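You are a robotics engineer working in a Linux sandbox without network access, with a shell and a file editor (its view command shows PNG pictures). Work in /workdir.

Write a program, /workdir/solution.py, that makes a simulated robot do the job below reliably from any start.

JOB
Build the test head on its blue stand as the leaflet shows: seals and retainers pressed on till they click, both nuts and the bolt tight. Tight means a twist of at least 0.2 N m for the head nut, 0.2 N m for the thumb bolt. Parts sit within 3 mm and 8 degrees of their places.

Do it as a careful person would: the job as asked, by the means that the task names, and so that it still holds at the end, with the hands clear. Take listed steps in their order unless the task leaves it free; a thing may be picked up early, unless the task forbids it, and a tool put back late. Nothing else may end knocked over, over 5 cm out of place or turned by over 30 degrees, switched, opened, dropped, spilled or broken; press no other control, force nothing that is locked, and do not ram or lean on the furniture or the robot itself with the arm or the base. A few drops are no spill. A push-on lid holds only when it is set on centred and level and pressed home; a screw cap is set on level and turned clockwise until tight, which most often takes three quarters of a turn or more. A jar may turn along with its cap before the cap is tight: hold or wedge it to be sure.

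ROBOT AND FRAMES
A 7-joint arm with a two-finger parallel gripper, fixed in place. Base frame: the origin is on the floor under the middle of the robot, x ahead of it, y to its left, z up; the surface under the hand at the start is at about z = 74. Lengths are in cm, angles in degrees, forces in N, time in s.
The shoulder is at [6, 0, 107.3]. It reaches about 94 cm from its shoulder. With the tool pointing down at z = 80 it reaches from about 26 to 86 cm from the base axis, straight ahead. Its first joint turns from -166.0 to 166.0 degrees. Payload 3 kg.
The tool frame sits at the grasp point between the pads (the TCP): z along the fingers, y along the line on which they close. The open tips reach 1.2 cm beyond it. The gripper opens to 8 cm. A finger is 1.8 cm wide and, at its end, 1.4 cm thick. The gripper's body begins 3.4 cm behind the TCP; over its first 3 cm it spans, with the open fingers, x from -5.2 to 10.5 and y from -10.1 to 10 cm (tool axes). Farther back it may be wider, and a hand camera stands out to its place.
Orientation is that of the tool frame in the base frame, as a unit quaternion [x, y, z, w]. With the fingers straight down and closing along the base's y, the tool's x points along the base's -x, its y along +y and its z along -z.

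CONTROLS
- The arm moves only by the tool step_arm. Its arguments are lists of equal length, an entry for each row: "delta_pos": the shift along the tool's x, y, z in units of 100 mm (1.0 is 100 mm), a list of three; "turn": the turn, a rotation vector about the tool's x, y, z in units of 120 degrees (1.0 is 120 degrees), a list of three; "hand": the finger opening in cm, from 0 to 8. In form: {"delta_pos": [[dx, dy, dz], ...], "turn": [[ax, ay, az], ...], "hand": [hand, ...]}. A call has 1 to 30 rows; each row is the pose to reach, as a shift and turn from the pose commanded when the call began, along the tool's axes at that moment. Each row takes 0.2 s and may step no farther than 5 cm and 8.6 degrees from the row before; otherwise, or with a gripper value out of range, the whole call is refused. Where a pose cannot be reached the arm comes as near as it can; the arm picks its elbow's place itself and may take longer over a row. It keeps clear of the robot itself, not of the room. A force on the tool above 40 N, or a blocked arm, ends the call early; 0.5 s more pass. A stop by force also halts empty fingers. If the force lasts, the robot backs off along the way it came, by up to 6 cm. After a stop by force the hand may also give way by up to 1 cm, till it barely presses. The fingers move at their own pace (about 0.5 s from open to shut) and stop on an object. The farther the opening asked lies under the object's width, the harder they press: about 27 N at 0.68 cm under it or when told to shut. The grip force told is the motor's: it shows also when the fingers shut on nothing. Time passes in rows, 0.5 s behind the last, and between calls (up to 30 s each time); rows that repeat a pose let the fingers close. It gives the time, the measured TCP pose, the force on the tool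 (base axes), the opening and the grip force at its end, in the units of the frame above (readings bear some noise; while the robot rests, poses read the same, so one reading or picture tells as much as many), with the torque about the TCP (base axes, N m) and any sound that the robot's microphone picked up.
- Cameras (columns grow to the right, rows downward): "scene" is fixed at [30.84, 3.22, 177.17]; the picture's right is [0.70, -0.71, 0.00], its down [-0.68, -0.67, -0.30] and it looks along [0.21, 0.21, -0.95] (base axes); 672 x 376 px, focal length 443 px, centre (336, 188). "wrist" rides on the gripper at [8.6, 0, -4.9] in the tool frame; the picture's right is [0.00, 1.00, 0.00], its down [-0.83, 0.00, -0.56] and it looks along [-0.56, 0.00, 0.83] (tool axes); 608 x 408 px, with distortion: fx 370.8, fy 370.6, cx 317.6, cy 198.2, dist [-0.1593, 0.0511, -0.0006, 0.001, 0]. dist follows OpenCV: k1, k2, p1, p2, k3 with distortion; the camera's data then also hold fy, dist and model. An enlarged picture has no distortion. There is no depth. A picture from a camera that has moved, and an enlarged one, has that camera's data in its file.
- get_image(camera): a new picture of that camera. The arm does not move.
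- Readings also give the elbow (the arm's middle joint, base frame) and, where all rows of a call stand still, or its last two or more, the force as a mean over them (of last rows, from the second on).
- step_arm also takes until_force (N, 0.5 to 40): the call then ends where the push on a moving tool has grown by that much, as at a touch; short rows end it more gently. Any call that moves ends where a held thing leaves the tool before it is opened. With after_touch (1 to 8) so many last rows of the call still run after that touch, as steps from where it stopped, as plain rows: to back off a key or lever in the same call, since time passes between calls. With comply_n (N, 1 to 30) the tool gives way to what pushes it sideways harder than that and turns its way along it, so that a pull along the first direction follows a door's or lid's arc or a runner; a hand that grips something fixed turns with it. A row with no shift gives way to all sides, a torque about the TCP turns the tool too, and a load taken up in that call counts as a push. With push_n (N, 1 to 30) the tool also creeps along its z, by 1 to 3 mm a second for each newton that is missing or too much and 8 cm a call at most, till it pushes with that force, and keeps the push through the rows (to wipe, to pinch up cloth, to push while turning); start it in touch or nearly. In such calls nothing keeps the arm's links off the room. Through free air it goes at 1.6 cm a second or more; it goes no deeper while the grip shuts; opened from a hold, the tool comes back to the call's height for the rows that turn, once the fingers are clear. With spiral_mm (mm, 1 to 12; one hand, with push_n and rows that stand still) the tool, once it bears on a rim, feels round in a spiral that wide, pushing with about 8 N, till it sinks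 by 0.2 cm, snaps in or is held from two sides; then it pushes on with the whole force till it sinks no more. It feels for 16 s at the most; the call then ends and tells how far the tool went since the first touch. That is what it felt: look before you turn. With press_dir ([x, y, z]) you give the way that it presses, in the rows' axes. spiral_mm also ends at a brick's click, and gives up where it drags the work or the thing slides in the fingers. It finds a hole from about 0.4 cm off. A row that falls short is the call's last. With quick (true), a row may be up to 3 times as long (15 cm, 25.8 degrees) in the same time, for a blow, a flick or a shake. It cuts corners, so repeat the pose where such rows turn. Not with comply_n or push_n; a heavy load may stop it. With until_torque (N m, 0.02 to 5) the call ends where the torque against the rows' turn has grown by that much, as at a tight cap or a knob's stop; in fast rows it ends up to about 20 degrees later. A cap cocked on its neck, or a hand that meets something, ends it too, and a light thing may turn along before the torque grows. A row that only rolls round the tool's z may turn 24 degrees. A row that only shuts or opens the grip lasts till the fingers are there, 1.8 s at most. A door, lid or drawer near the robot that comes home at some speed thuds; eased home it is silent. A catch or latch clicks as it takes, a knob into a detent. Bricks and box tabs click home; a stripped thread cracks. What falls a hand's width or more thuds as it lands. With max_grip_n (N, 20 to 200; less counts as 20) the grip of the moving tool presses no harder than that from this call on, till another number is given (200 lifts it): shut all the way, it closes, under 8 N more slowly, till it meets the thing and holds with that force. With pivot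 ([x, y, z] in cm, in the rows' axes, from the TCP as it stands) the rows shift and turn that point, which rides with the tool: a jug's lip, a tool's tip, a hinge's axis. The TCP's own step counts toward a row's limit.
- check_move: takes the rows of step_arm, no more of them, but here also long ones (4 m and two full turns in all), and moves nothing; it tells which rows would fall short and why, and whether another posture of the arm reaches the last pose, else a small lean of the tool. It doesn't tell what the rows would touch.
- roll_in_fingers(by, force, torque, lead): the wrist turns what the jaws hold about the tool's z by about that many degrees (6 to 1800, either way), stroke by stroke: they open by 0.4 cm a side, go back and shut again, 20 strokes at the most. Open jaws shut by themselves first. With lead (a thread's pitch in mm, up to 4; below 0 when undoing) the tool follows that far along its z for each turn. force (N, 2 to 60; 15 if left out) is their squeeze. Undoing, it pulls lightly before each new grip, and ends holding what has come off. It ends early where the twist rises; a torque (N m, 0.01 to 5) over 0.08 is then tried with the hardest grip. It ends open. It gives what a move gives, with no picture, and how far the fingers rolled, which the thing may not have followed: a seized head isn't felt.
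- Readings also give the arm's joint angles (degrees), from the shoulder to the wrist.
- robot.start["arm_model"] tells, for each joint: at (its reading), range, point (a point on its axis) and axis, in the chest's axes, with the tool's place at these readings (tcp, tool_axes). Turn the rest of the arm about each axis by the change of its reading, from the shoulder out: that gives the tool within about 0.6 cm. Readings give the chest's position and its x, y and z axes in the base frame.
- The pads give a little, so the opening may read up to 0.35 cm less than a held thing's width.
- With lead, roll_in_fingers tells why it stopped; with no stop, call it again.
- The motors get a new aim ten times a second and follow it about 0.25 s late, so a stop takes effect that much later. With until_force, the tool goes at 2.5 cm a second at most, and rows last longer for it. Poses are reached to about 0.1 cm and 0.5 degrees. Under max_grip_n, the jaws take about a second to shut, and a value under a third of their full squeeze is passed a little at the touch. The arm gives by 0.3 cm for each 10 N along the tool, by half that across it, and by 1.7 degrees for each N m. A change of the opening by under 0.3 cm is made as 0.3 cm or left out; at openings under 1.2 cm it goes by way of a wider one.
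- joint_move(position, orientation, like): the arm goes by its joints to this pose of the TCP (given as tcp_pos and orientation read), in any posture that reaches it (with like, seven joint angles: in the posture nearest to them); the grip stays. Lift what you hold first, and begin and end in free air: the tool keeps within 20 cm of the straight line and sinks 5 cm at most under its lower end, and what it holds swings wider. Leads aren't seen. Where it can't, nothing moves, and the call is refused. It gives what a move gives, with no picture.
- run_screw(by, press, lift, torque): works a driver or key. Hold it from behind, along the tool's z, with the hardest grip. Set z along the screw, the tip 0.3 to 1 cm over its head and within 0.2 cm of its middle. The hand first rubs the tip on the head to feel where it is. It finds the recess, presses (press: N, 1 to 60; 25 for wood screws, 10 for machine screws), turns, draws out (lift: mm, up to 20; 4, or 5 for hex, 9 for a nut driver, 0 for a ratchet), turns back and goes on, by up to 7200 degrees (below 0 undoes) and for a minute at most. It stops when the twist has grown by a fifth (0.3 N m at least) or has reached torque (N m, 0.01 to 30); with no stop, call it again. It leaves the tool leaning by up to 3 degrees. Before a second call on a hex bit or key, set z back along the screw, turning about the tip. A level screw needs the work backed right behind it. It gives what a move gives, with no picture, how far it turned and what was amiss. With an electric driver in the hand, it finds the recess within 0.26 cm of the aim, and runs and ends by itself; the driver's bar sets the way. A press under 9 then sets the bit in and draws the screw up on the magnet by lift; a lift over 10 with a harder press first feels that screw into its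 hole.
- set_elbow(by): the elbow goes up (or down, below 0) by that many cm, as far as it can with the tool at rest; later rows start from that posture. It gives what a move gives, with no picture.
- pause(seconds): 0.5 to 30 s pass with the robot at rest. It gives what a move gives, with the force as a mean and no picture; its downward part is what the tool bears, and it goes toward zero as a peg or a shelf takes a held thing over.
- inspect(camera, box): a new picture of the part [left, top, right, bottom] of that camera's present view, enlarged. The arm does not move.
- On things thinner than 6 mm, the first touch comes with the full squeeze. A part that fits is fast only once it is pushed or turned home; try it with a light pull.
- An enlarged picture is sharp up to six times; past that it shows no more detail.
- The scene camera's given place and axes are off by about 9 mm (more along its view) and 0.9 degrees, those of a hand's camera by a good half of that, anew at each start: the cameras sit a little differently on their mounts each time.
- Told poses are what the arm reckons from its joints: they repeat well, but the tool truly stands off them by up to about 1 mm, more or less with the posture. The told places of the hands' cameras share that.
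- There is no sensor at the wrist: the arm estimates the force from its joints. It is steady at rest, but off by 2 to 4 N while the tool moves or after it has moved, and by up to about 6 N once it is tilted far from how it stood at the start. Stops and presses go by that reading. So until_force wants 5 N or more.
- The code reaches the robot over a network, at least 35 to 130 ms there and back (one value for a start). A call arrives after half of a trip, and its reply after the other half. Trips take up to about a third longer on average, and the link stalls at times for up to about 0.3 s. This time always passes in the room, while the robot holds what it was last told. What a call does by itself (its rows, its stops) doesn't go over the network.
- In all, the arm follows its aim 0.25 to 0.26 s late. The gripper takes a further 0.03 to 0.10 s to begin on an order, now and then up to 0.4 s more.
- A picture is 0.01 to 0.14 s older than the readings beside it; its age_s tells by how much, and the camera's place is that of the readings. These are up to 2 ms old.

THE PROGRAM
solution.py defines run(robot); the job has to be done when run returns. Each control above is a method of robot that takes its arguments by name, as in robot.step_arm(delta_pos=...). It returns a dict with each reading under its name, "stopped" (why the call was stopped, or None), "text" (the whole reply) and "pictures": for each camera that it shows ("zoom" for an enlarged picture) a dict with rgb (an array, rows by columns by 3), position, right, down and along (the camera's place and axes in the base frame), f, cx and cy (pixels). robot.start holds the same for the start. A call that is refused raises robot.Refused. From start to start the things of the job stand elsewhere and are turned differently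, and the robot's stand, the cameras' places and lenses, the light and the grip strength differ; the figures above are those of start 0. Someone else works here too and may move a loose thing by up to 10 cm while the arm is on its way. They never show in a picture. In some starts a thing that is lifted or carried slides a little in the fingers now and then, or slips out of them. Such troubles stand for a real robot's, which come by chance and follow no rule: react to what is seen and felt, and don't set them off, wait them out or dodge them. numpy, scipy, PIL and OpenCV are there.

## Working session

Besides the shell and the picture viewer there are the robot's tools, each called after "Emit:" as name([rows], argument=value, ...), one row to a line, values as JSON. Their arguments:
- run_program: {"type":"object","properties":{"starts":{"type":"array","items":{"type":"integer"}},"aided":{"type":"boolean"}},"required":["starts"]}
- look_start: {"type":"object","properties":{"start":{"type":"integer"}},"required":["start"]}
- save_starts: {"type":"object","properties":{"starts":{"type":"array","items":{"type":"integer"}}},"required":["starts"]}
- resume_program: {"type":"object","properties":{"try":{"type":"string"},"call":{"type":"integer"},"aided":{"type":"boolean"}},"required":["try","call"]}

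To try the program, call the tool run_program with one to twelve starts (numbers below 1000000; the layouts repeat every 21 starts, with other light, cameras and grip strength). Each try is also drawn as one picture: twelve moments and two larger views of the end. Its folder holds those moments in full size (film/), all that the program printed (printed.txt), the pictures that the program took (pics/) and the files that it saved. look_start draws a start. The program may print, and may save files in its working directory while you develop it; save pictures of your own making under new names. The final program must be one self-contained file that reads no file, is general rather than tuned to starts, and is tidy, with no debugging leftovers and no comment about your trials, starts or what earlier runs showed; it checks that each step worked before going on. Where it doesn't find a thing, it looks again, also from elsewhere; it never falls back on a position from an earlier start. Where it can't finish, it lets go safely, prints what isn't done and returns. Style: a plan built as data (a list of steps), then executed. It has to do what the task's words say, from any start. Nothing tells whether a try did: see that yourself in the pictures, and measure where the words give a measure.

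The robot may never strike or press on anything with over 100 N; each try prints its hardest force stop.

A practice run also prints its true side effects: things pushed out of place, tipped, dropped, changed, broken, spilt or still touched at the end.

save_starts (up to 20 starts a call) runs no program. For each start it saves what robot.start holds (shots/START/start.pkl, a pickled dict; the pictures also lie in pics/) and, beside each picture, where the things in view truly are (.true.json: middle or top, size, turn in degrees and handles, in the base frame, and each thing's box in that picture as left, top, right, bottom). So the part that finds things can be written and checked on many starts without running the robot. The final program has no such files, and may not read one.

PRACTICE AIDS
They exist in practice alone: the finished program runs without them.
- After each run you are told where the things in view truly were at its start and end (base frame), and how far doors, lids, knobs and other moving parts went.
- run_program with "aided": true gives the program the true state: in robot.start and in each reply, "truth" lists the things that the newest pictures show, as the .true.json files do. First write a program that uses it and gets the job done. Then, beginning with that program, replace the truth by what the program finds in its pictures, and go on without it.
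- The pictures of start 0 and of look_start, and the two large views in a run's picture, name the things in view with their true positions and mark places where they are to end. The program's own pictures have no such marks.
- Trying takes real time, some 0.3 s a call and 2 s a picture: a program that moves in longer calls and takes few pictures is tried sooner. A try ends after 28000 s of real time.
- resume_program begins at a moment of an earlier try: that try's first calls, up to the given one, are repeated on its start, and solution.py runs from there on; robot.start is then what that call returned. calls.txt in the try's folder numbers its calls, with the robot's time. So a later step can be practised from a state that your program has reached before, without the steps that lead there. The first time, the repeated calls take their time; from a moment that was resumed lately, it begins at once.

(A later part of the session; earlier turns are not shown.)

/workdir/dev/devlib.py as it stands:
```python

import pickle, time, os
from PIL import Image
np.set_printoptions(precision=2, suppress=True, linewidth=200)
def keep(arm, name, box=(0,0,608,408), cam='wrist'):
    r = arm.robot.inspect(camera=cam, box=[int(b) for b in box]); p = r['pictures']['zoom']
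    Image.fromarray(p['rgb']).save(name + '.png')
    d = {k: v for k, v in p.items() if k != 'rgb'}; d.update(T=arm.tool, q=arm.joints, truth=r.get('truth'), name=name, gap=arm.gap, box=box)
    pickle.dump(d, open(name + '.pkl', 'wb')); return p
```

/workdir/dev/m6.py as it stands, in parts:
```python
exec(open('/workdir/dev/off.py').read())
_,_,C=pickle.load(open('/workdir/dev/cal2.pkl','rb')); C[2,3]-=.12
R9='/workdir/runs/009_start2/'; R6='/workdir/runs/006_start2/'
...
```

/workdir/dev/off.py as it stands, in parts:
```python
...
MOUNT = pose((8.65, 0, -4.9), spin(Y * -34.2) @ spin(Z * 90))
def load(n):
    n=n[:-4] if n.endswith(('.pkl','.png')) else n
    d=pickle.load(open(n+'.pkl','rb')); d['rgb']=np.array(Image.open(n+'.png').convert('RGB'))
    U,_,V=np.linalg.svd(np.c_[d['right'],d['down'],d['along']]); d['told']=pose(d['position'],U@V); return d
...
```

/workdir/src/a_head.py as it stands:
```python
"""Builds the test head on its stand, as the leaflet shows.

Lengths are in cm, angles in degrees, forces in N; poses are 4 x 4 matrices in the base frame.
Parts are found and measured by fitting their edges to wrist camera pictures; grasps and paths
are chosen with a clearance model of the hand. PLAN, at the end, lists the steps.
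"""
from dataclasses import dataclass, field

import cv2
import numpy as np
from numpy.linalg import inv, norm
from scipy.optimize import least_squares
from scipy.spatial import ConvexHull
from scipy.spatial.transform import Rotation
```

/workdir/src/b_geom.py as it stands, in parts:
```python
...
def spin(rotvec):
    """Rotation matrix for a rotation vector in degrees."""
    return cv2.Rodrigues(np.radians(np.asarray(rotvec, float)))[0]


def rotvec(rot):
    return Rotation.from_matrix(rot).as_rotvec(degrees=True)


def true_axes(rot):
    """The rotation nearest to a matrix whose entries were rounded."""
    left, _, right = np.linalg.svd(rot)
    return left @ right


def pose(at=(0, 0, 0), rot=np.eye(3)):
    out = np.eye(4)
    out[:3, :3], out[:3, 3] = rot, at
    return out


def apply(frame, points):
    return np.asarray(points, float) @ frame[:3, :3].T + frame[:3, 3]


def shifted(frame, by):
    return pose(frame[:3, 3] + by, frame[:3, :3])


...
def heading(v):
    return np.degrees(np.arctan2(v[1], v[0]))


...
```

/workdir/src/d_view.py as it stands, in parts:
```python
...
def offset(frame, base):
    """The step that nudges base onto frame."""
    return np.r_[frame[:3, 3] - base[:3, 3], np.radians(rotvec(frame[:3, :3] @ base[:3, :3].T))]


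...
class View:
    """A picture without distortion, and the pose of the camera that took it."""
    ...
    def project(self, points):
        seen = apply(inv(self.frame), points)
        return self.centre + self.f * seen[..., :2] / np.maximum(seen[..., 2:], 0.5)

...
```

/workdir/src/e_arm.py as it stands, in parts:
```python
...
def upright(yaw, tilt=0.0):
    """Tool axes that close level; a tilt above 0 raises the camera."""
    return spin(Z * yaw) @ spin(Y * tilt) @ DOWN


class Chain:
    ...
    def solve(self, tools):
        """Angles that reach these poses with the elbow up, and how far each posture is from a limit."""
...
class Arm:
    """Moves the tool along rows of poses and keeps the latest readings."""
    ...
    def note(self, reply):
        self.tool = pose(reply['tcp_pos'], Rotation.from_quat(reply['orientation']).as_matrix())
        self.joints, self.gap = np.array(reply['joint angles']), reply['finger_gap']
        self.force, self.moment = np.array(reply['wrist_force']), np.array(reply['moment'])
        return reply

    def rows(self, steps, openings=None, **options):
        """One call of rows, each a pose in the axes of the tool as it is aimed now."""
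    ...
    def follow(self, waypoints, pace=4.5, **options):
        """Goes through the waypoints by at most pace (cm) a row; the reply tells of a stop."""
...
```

View /tmp/a.png

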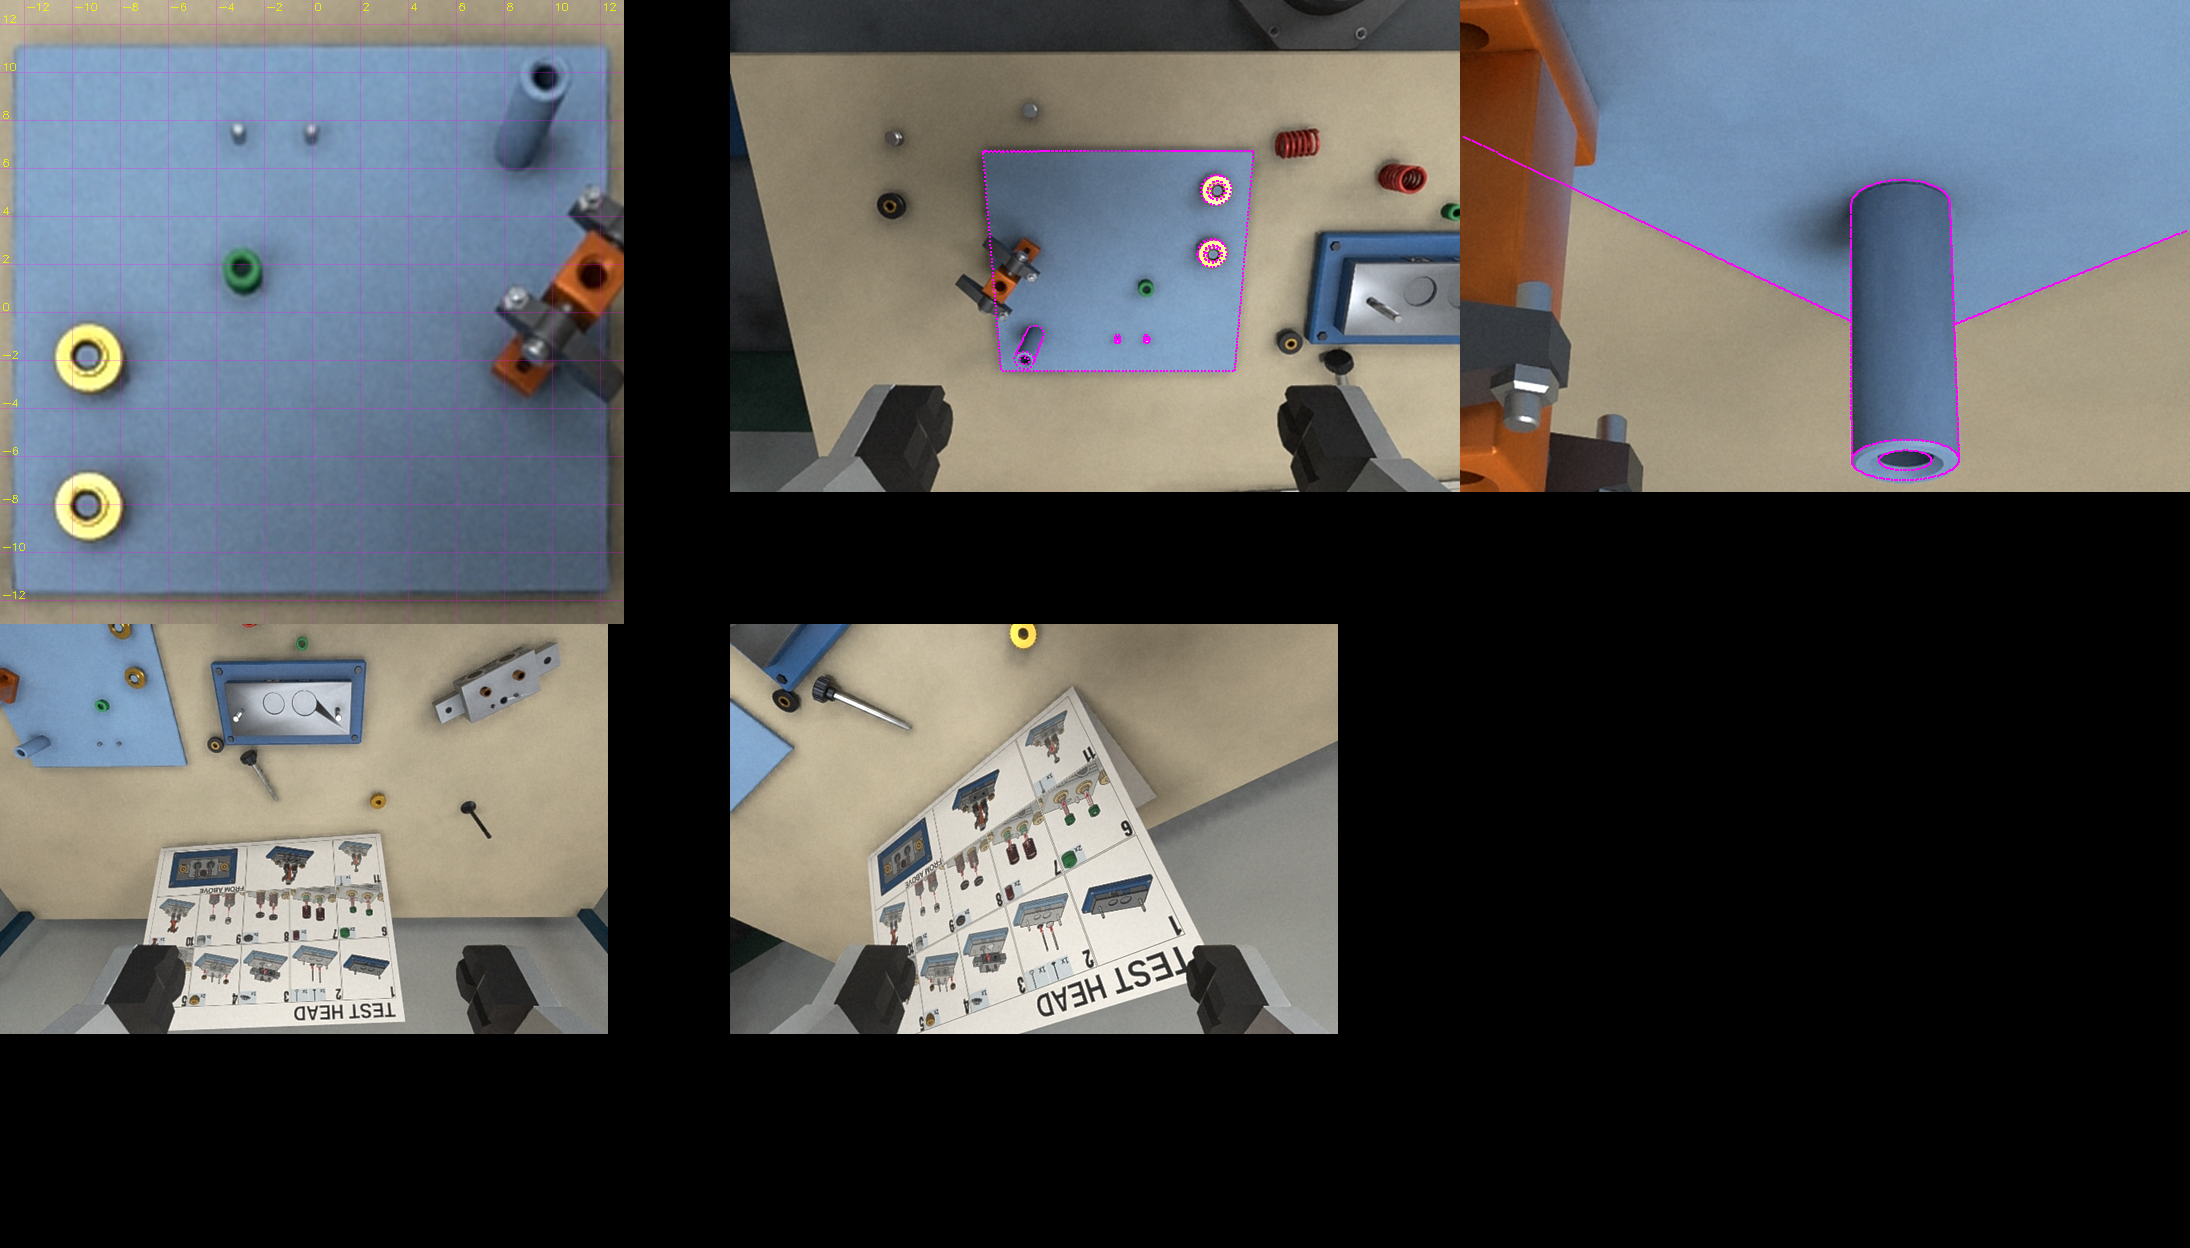

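```bash
cd /workdir; cat > /tmp/c.py <<'EOF'
exec(open('/workdir/dev/off.py').read())
for i in range(20):
    s=pickle.load(open(f'shots/{i}/start.pkl','rb')); p=s['pictures']['wrist']
    T=pose(s['tcp_pos'],Rotation.from_quat(s['orientation']).as_matrix()); M=inv(T)@pose(p['position'],true_axes(np.c_[p['right'],p['down'],p['along']]))
    print(i,M[:3,3],rotvec(M[:3,:3]@MOUNT[:3,:3].T),p['f'],p['cx'],p['cy'],p['dist'][:2],s['chest position'],np.round(heading(T[:3,3])),p['rgb'].shape)
print(p.keys(), s.keys()); print(s['arm_model'])
EOF
python3 /tmp/c.py
```

```text
0 [ 8.6   -0.04  -4.883] [ 0.099 -0.151  0.056] 370.8 317.6 198.2 [-0.159  0.051] [-0.01, -0.02, 107.28] 56.0 (408, 608, 3)
1 [ 8.6   0.05 -4.9 ] [ 0.01  -0.013 -0.017] 370.8 317.6 198.2 [-0.159  0.051] [0.0, -0.01, 107.31] 71.0 (408, 608, 3)
2 [ 8.66  -0.007 -4.893] [ 0.094 -0.081 -0.106] 370.8 317.6 198.2 [-0.159  0.051] [-0.0, 0.01, 107.32] -13.0 (408, 608, 3)
3 [ 8.57   0.05  -4.913] [-0.007 -0.032  0.107] 370.8 317.6 198.2 [-0.159  0.051] [0.0, 0.01, 107.29] -24.0 (408, 608, 3)
4 [ 8.62 -0.05 -4.9 ] [ 0.022 -0.107 -0.065] 370.8 317.6 198.2 [-0.159  0.051] [0.02, -0.01, 107.31] 60.0 (408, 608, 3)
5 [ 8.61   0.013 -4.88 ] [-0.021 -0.057 -0.024] 370.8 317.6 198.2 [-0.159  0.051] [0.01, 0.0, 107.31] 71.0 (408, 608, 3)
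6 [ 8.62  0.06 -4.94] [-0.018 -0.084  0.076] 370.8 317.6 198.2 [-0.159  0.051] [-0.0, 0.01, 107.32] 39.0 (408, 608, 3)
7 [ 8.65  0.1  -4.92] [ 0.046 -0.073 -0.017] 370.8 317.6 198.2 [-0.159  0.051] [0.01, 0.0, 107.3] 24.0 (408, 608, 3)
8 [ 8.65  -0.08  -4.887] [-0.005  0.148 -0.086] 370.8 317.6 198.2 [-0.159  0.051] [0.01, 0.01, 107.31] 41.0 (408, 608, 3)
9 [ 8.53 -0.03 -4.9 ] [ 0.006 -0.057 -0.029] 370.8 317.6 198.2 [-0.159  0.051] [-0.0, -0.0, 107.31] 51.0 (408, 608, 3)
10 [ 8.58  0.05 -4.9 ] [ 0.032  0.075 -0.013] 370.8 317.6 198.2 [-0.159  0.051] [0.01, 0.0, 107.31] 79.0 (408, 608, 3)
11 [ 8.65  -0.02  -4.903] [ 0.027 -0.193  0.051] 370.8 317.6 198.2 [-0.159  0.051] [0.02, 0.0, 107.3] 83.0 (408, 608, 3)
12 [ 8.64 -0.05 -4.91] [-0.007 -0.057  0.001] 370.8 317.6 198.2 [-0.159  0.051] [-0.0, -0.01, 107.31] 25.0 (408, 608, 3)
13 [ 8.53 -0.02 -4.92] [ 0.029 -0.053 -0.063] 370.8 317.6 198.2 [-0.159  0.051] [0.01, 0.0, 107.3] 67.0 (408, 608, 3)
14 [ 8.54   0.052 -4.874] [-0.017  0.097  0.079] 370.8 317.6 198.2 [-0.159  0.051] [0.01, -0.01, 107.29] 94.0 (408, 608, 3)
15 [ 8.62  -0.055 -4.907] [0.078 0.003 0.008] 370.8 317.6 198.2 [-0.159  0.051] [0.02, -0.01, 107.29] 3.0 (408, 608, 3)
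16 [ 8.68  -0.023 -4.897] [0.142 0.    0.051] 370.8 317.6 198.2 [-0.159  0.051] [-0.01, -0.01, 107.31] 15.0 (408, 608, 3)
17 [ 8.58  0.07 -4.88] [0.109 0.02  0.074] 370.8 317.6 198.2 [-0.159  0.051] [-0.01, -0.0, 107.31] 13.0 (408, 608, 3)
18 [ 8.64   0.027 -4.92 ] [-0.101  0.067  0.058] 370.8 317.6 198.2 [-0.159  0.051] [0.02, 0.02, 107.3] 82.0 (408, 608, 3)
19 [ 8.54  0.03 -4.89] [ 0.05  -0.083  0.018] 370.8 317.6 198.2 [-0.159  0.051] [0.02, 0.02, 107.31] 59.0 (408, 608, 3)
dict_keys(['position', 'right', 'down', 'along', 'f', 'cx', 'cy', 'fy', 'dist', 'model', 'age_s', 'rgb']) dict_keys(['stopped', 'text', 'time', 'tcp_pos', 'orientation', 'wrist_force', 'moment', 'finger_gap', 'grasp_force', 'joint angles', 'elbow', 'chest position', 'chest axes', 'pictures', 'arm_model'])
{'at': [65.66, -27.27, 0.84, 143.94, 0.43, 63.3, 66.18], 'range': [[-164.0, 164.0], [-99.0, 99.0], [-164.0, 164.0], [6.0, 174.0], [-164.0, 164.0], [-33.0, 179.0], [-209.0, 119.0]], 'point': [[6.0, 0.0, 0.0], [6.0, 0.0, 0.0], [0.03, -13.19, 28.09], [2.94, -6.46, 31.87], [18.22, 28.35, 22.01], [18.22, 28.35, 22.01], [21.77, 36.41, 11.31]], 'axis': [[0.0, 0.0, 1.0], [-0.9111, 0.4121, 0.0], [-0.1889, -0.4175, 0.8888], [-0.9164, 0.4003, -0.0067], [0.3604, 0.8177, -0.4488], [-0.9151, 0.4033, 0.0], [0.0002, 0.0006, -1.0]], 'slides': [False, False, False, False, False, False, False], 'tcp': [21.78, 36.41, 1.31], 'tool_axes': [[-1.0, -0.0005, -0.0002], [-0.0005, 1.0, 0.0006], [0.0002, 0.0006, -1.0]]}
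```

```bash
cd /workdir; cat > dev/x2.py <<'EOF'
MOUNT = pose((8.6, 0, -4.9), spin(Y * -34.25) @ spin(Z * 90))
def run(robot):
    arm = Arm(robot); ch = arm.chain
    def jm(T):
        q, room = ch.solve([T]); t = time.time(); t0 = arm.t
        r = arm.note(robot.joint_move(position=T[:3, 3].tolist(), orientation=Rotation.from_matrix(T[:3, :3]).as_quat().tolist(), like=q[0].tolist())); e = offset(arm.tool, T); arm.t = r['time']
        print('room %.0f' % room[0], 'q', q[0], 'got', arm.joints, 'err', e[:3], np.degrees(e[3:]), r['stopped'], '%.1fs' % (time.time() - t), 'sim %.1f' % (arm.t - t0)); return r
    arm.t = 0
    print(jm(pose([50, 5, 96], upright(170)))['text'])
    jm(pose([50, 5, 96], upright(-90)))
    jm(pose([80, -5, 90], upright(0)))
    jm(pose([25, 40, 90], upright(60)))
    S = pose((55.12, 26.81, 74), spin(Z * -45)); P = apply(S, [6.6, 0, 7.1])
    T = pose(P + Z * 3, upright(45)); jm(shifted(T, Z * 6)); arm.follow([T])
    rng = np.random.default_rng(1); aim = np.eye(4); log = []
    for k in range(22):
        goal = pose(rng.normal(size=3) * (0.08 if k % 3 else 0.5)) if k % 7 != 6 else aim
        arm.rows([inv(aim) @ goal]); aim = goal
        keep(arm, 'n%02d' % k, (200, 190, 440, 351)); log.append(aim)
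    pickle.dump(log, open('log.pkl', 'wb'))
EOF
cat src/a_head.py src/b_geom.py src/d_view.py src/e_arm.py dev/devlib.py dev/x2.py > solution.py; python3 -c "import solution"
```

```text
(no output)
```

Emit:
run_program(starts=[2], aided=true)

```text
start 2: the program ran to its end; ended at 45 s after 50 calls; force stops 0; side effects: none; picture: runs/010_start2/film.png
truly, at the start (base frame, cm): bright intake valve middle [30.9, 31.6, 78.5], turned -138.0 degrees; black exhaust valve middle [46.5, 61.1, 78.5], turned 112.0 degrees; cylinder head middle [33.3, 45.2, 76.4], turned -17.0 degrees; spring seat middle [62.9, 4.9, 75.8], turned -45.0 degrees; valve spring middle [55.0, 7.1, 75.2], turned 51.0 degrees; lash cap middle [80.5, -19.1, 74.5], turned -86.0 degrees; spring seat middle [67.2, 9.2, 75.8], turned -45.0 degrees; valve spring middle [50.4, 15.9, 75.6], turned 33.0 degrees; lash cap middle [69.9, -11.9, 74.5], turned -81.0 degrees; rocker carrier middle [81.0, -3.8, 78.5], turned 8.0 degrees; spring retainer middle [85.7, -15.5, 74.5], turned 73.0 degrees; head nut middle [22.8, 34.5, 74.7], turned -49.0 degrees; stem seal middle [74.2, 7.4, 75.3], turned 136.0 degrees; spring retainer middle [67.9, 22.5, 74.5], turned -29.0 degrees; head nut middle [56.7, 48.2, 74.7], turned 53.0 degrees; thumb bolt middle [67.3, 31.4, 74.9], turned -1.0 degrees
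truly, at the end (base frame, cm): bright intake valve middle [30.9, 31.6, 78.5], turned -138.0 degrees; black exhaust valve middle [46.5, 61.1, 78.5], turned 112.0 degrees; cylinder head middle [33.3, 45.2, 76.4], turned -17.0 degrees; spring seat middle [62.9, 4.9, 75.8], turned -45.0 degrees; valve spring middle [55.0, 7.1, 75.2], turned 51.0 degrees; spring seat middle [67.2, 9.2, 75.8], turned -45.0 degrees; valve spring middle [50.4, 15.9, 75.6], turned 33.0 degrees; rocker carrier middle [81.0, -3.8, 78.5], turned 8.0 degrees; stem seal middle [48.3, 22.7, 74.5], turned 13.0 degrees; spring retainer middle [85.7, -15.5, 74.5], turned 73.0 degrees; head nut middle [22.8, 34.5, 74.7], turned -49.0 degrees; spring retainer middle [67.9, 22.5, 74.5], turned -29.0 degrees; head nut middle [56.7, 48.2, 74.7], turned 53.0 degrees; thumb bolt middle [67.3, 31.4, 74.9], turned -1.0 degrees; kitting board middle [75.0, 4.2, 76.9], turned -45.0 degrees; leaflet middle [83.2, 47.8, 87.3], turned -41.0 degrees
room 24 q [   6.47   -8.15    0.    146.24   -0.     41.91 -163.52] got [   7.4   -8.2   -1.   146.3    0.    41.9 -163.5] err [ 0.01 -0.03  0.04] [ 0.23 -0.02 -0.1 ] None 2.7s sim 4.4
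time: 4.4
tcp_pos: [50.01, 4.97, 96.04]
orientation: [0.996, -0.088, 0.0, -0.002]
wrist_force: [0.1, -0.3, 0.1]
moment: [0.07, -0.01, 0.14]
finger_gap: 8.01
grasp_force: 0.2
joint angles: [7.4, -8.2, -1.0, 146.3, 0.0, 41.9, -163.5]
elbow: [9.59, 0.3, 139.81]
chest position: [-0.0, 0.01, 107.32]
chest axes: [[1.0, 0.0, 0.0], [0.0, 1.0, 0.0], [0.0, 0.0, 1.0]]
room 19 q [  6.47  -8.14   0.   146.24  -0.    41.91  96.47] got [  3.6  -8.3   3.  146.4   0.4  41.6  96.3] err [ 0.01  0.02 -0.01] [-0.08 -0.24 -0.16] None 3.8s sim 6.8
room 43 q [-3.87 45.38  0.   75.99  0.   58.63 -3.87] got [-4.  45.6  0.2 75.5 -0.2 59.2 -3.9] err [0.02 0.01 0.04] [0.   0.34 0.23] None 2.0s sim 3.2
room 20 q [ 64.59  -0.14   0.   148.23   0.    31.91   4.59] got [ 59.2  -0.2   5.4 148.4  -0.1  31.7   4.8] err [-0.07 -0.03 -0.01] [ 0.11 -0.2   0.  ] None 1.8s sim 2.8
room 29 q [ 22.37  18.95   0.   120.34   0.    40.71 -22.63] got [ 21.8  18.9   0.7 120.4  -0.2  40.8 -22.4] err [-0.05  0.05  0.02] [ 0.11  0.04 -0.08] None 1.8s sim 2.7
```

```bash
cd /workdir; cat > /tmp/c.py <<'EOF'
exec(open('/workdir/dev/off.py').read())
MOUNT = pose((8.6, 0, -4.9), spin(Y * -34.25) @ spin(Z * 90))
R='/workdir/runs/010_start2/'; log=pickle.load(open(R+'log.pkl','rb')); ds=[load(R+'n%02d'%k) for k in range(22)]
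par,S,C=pickle.load(open('/workdir/dev/cal2.pkl','rb'))
P=apply(S,[6.6,0,7.1]); T0=ds[0]['T']
def proj(F,d): s=apply(inv(F),P); return s[:2]/s[2]*norm(P-F[:3,3])
d=ds[0]; v=View(d,d['told']@C); c=v.project(P).astype(int); print(c,d['f']); h=22
g=lambda d:cv2.GaussianBlur(d['rgb'].astype(np.float32).mean(2),(0,0),1)
tpl=g(d)[c[1]-h:c[1]+h,c[0]-h:c[0]+h]; rows=[]
for d,aim in zip(ds,log):
    m=cv2.matchTemplate(g(d),tpl,cv2.TM_CCOEFF_NORMED); y,x=np.unravel_index(m.argmax(),m.shape)
    sub=lambda a,b,c:.5*(c-a)/(2*b-a-c)
    px=np.array([x+sub(*m[y,x-1:x+2]),y+sub(*m[y-1:y+2,x])])+h
    dist=norm(P-d['told'][:3,3]); seen=(px-[d['cx'],d['cy']])/d['f']*dist
    rows.append(np.r_[seen-proj(T0@aim@MOUNT@C,d),seen-proj(d['T']@MOUNT@C,d),seen-proj(d['told']@C,d),m.max(),d['age_s']])
rows=np.array(rows); rows[:,:6]-=np.median(rows[:,:6],0); print('cmd tcp cam'); print(rows); print(rows.std(0))
Image.fromarray(ds[0]['rgb']).save('/tmp/a.png')
EOF
python3 /tmp/c.py
```

```text
[270 293] 898.1
cmd tcp cam
[[-0.036  0.028 -0.011  0.029 -0.019  0.035  1.     0.015]
 [ 0.019  0.034  0.006  0.012 -0.006 -0.005  0.986  0.014]
 [-0.026 -0.029 -0.004  0.013 -0.001 -0.001  0.985  0.032]
 [-0.045 -0.027 -0.024  0.019  0.002  0.026  0.994  0.02 ]
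 [ 0.029 -0.037 -0.01  -0.003 -0.011  0.     0.987  0.019]
 [ 0.039  0.018  0.01  -0.006  0.023 -0.001  0.994  0.027]
 [ 0.031  0.017  0.009 -0.014  0.017 -0.006  0.99   0.038]
 [-0.007  0.014  0.011 -0.019 -0.01  -0.013  0.989  0.017]
 [-0.022 -0.003  0.013 -0.003  0.006 -0.01   0.993  0.035]
 [-0.026 -0.043  0.002 -0.076 -0.017 -0.112  0.866  0.027]
 [-0.011  0.031  0.019  0.035 -0.006  0.005  0.99   0.018]
 [ 0.041 -0.003  0.02   0.015  0.016 -0.     0.99   0.027]
 [ 0.001 -0.034 -0.026  0.042  0.001  0.026  0.947  0.022]
 [ 0.006 -0.025 -0.021  0.044 -0.001  0.033  0.952  0.02 ]
 [ 0.029  0.059  0.016  0.002  0.02   0.001  0.99   0.031]
 [ 0.01  -0.013  0.04  -0.013  0.033 -0.002  0.978  0.026]
 [ 0.025  0.013 -0.003 -0.019  0.024 -0.012  0.991  0.031]
 [-0.04   0.003 -0.002 -0.012 -0.028 -0.008  0.989  0.013]
 [-0.021  0.033 -0.005  0.036 -0.027  0.021  0.993  0.028]
 [-0.001 -0.004 -0.005 -0.021 -0.004  0.033  0.99   0.023]
 [-0.001 -0.017 -0.006 -0.002  0.002  0.021  0.986  0.018]
 [ 0.005  0.097  0.052  0.037  0.027  0.038  0.98   0.033]]
[0.026 0.033 0.019 0.027 0.017 0.03  0.028 0.007]
```

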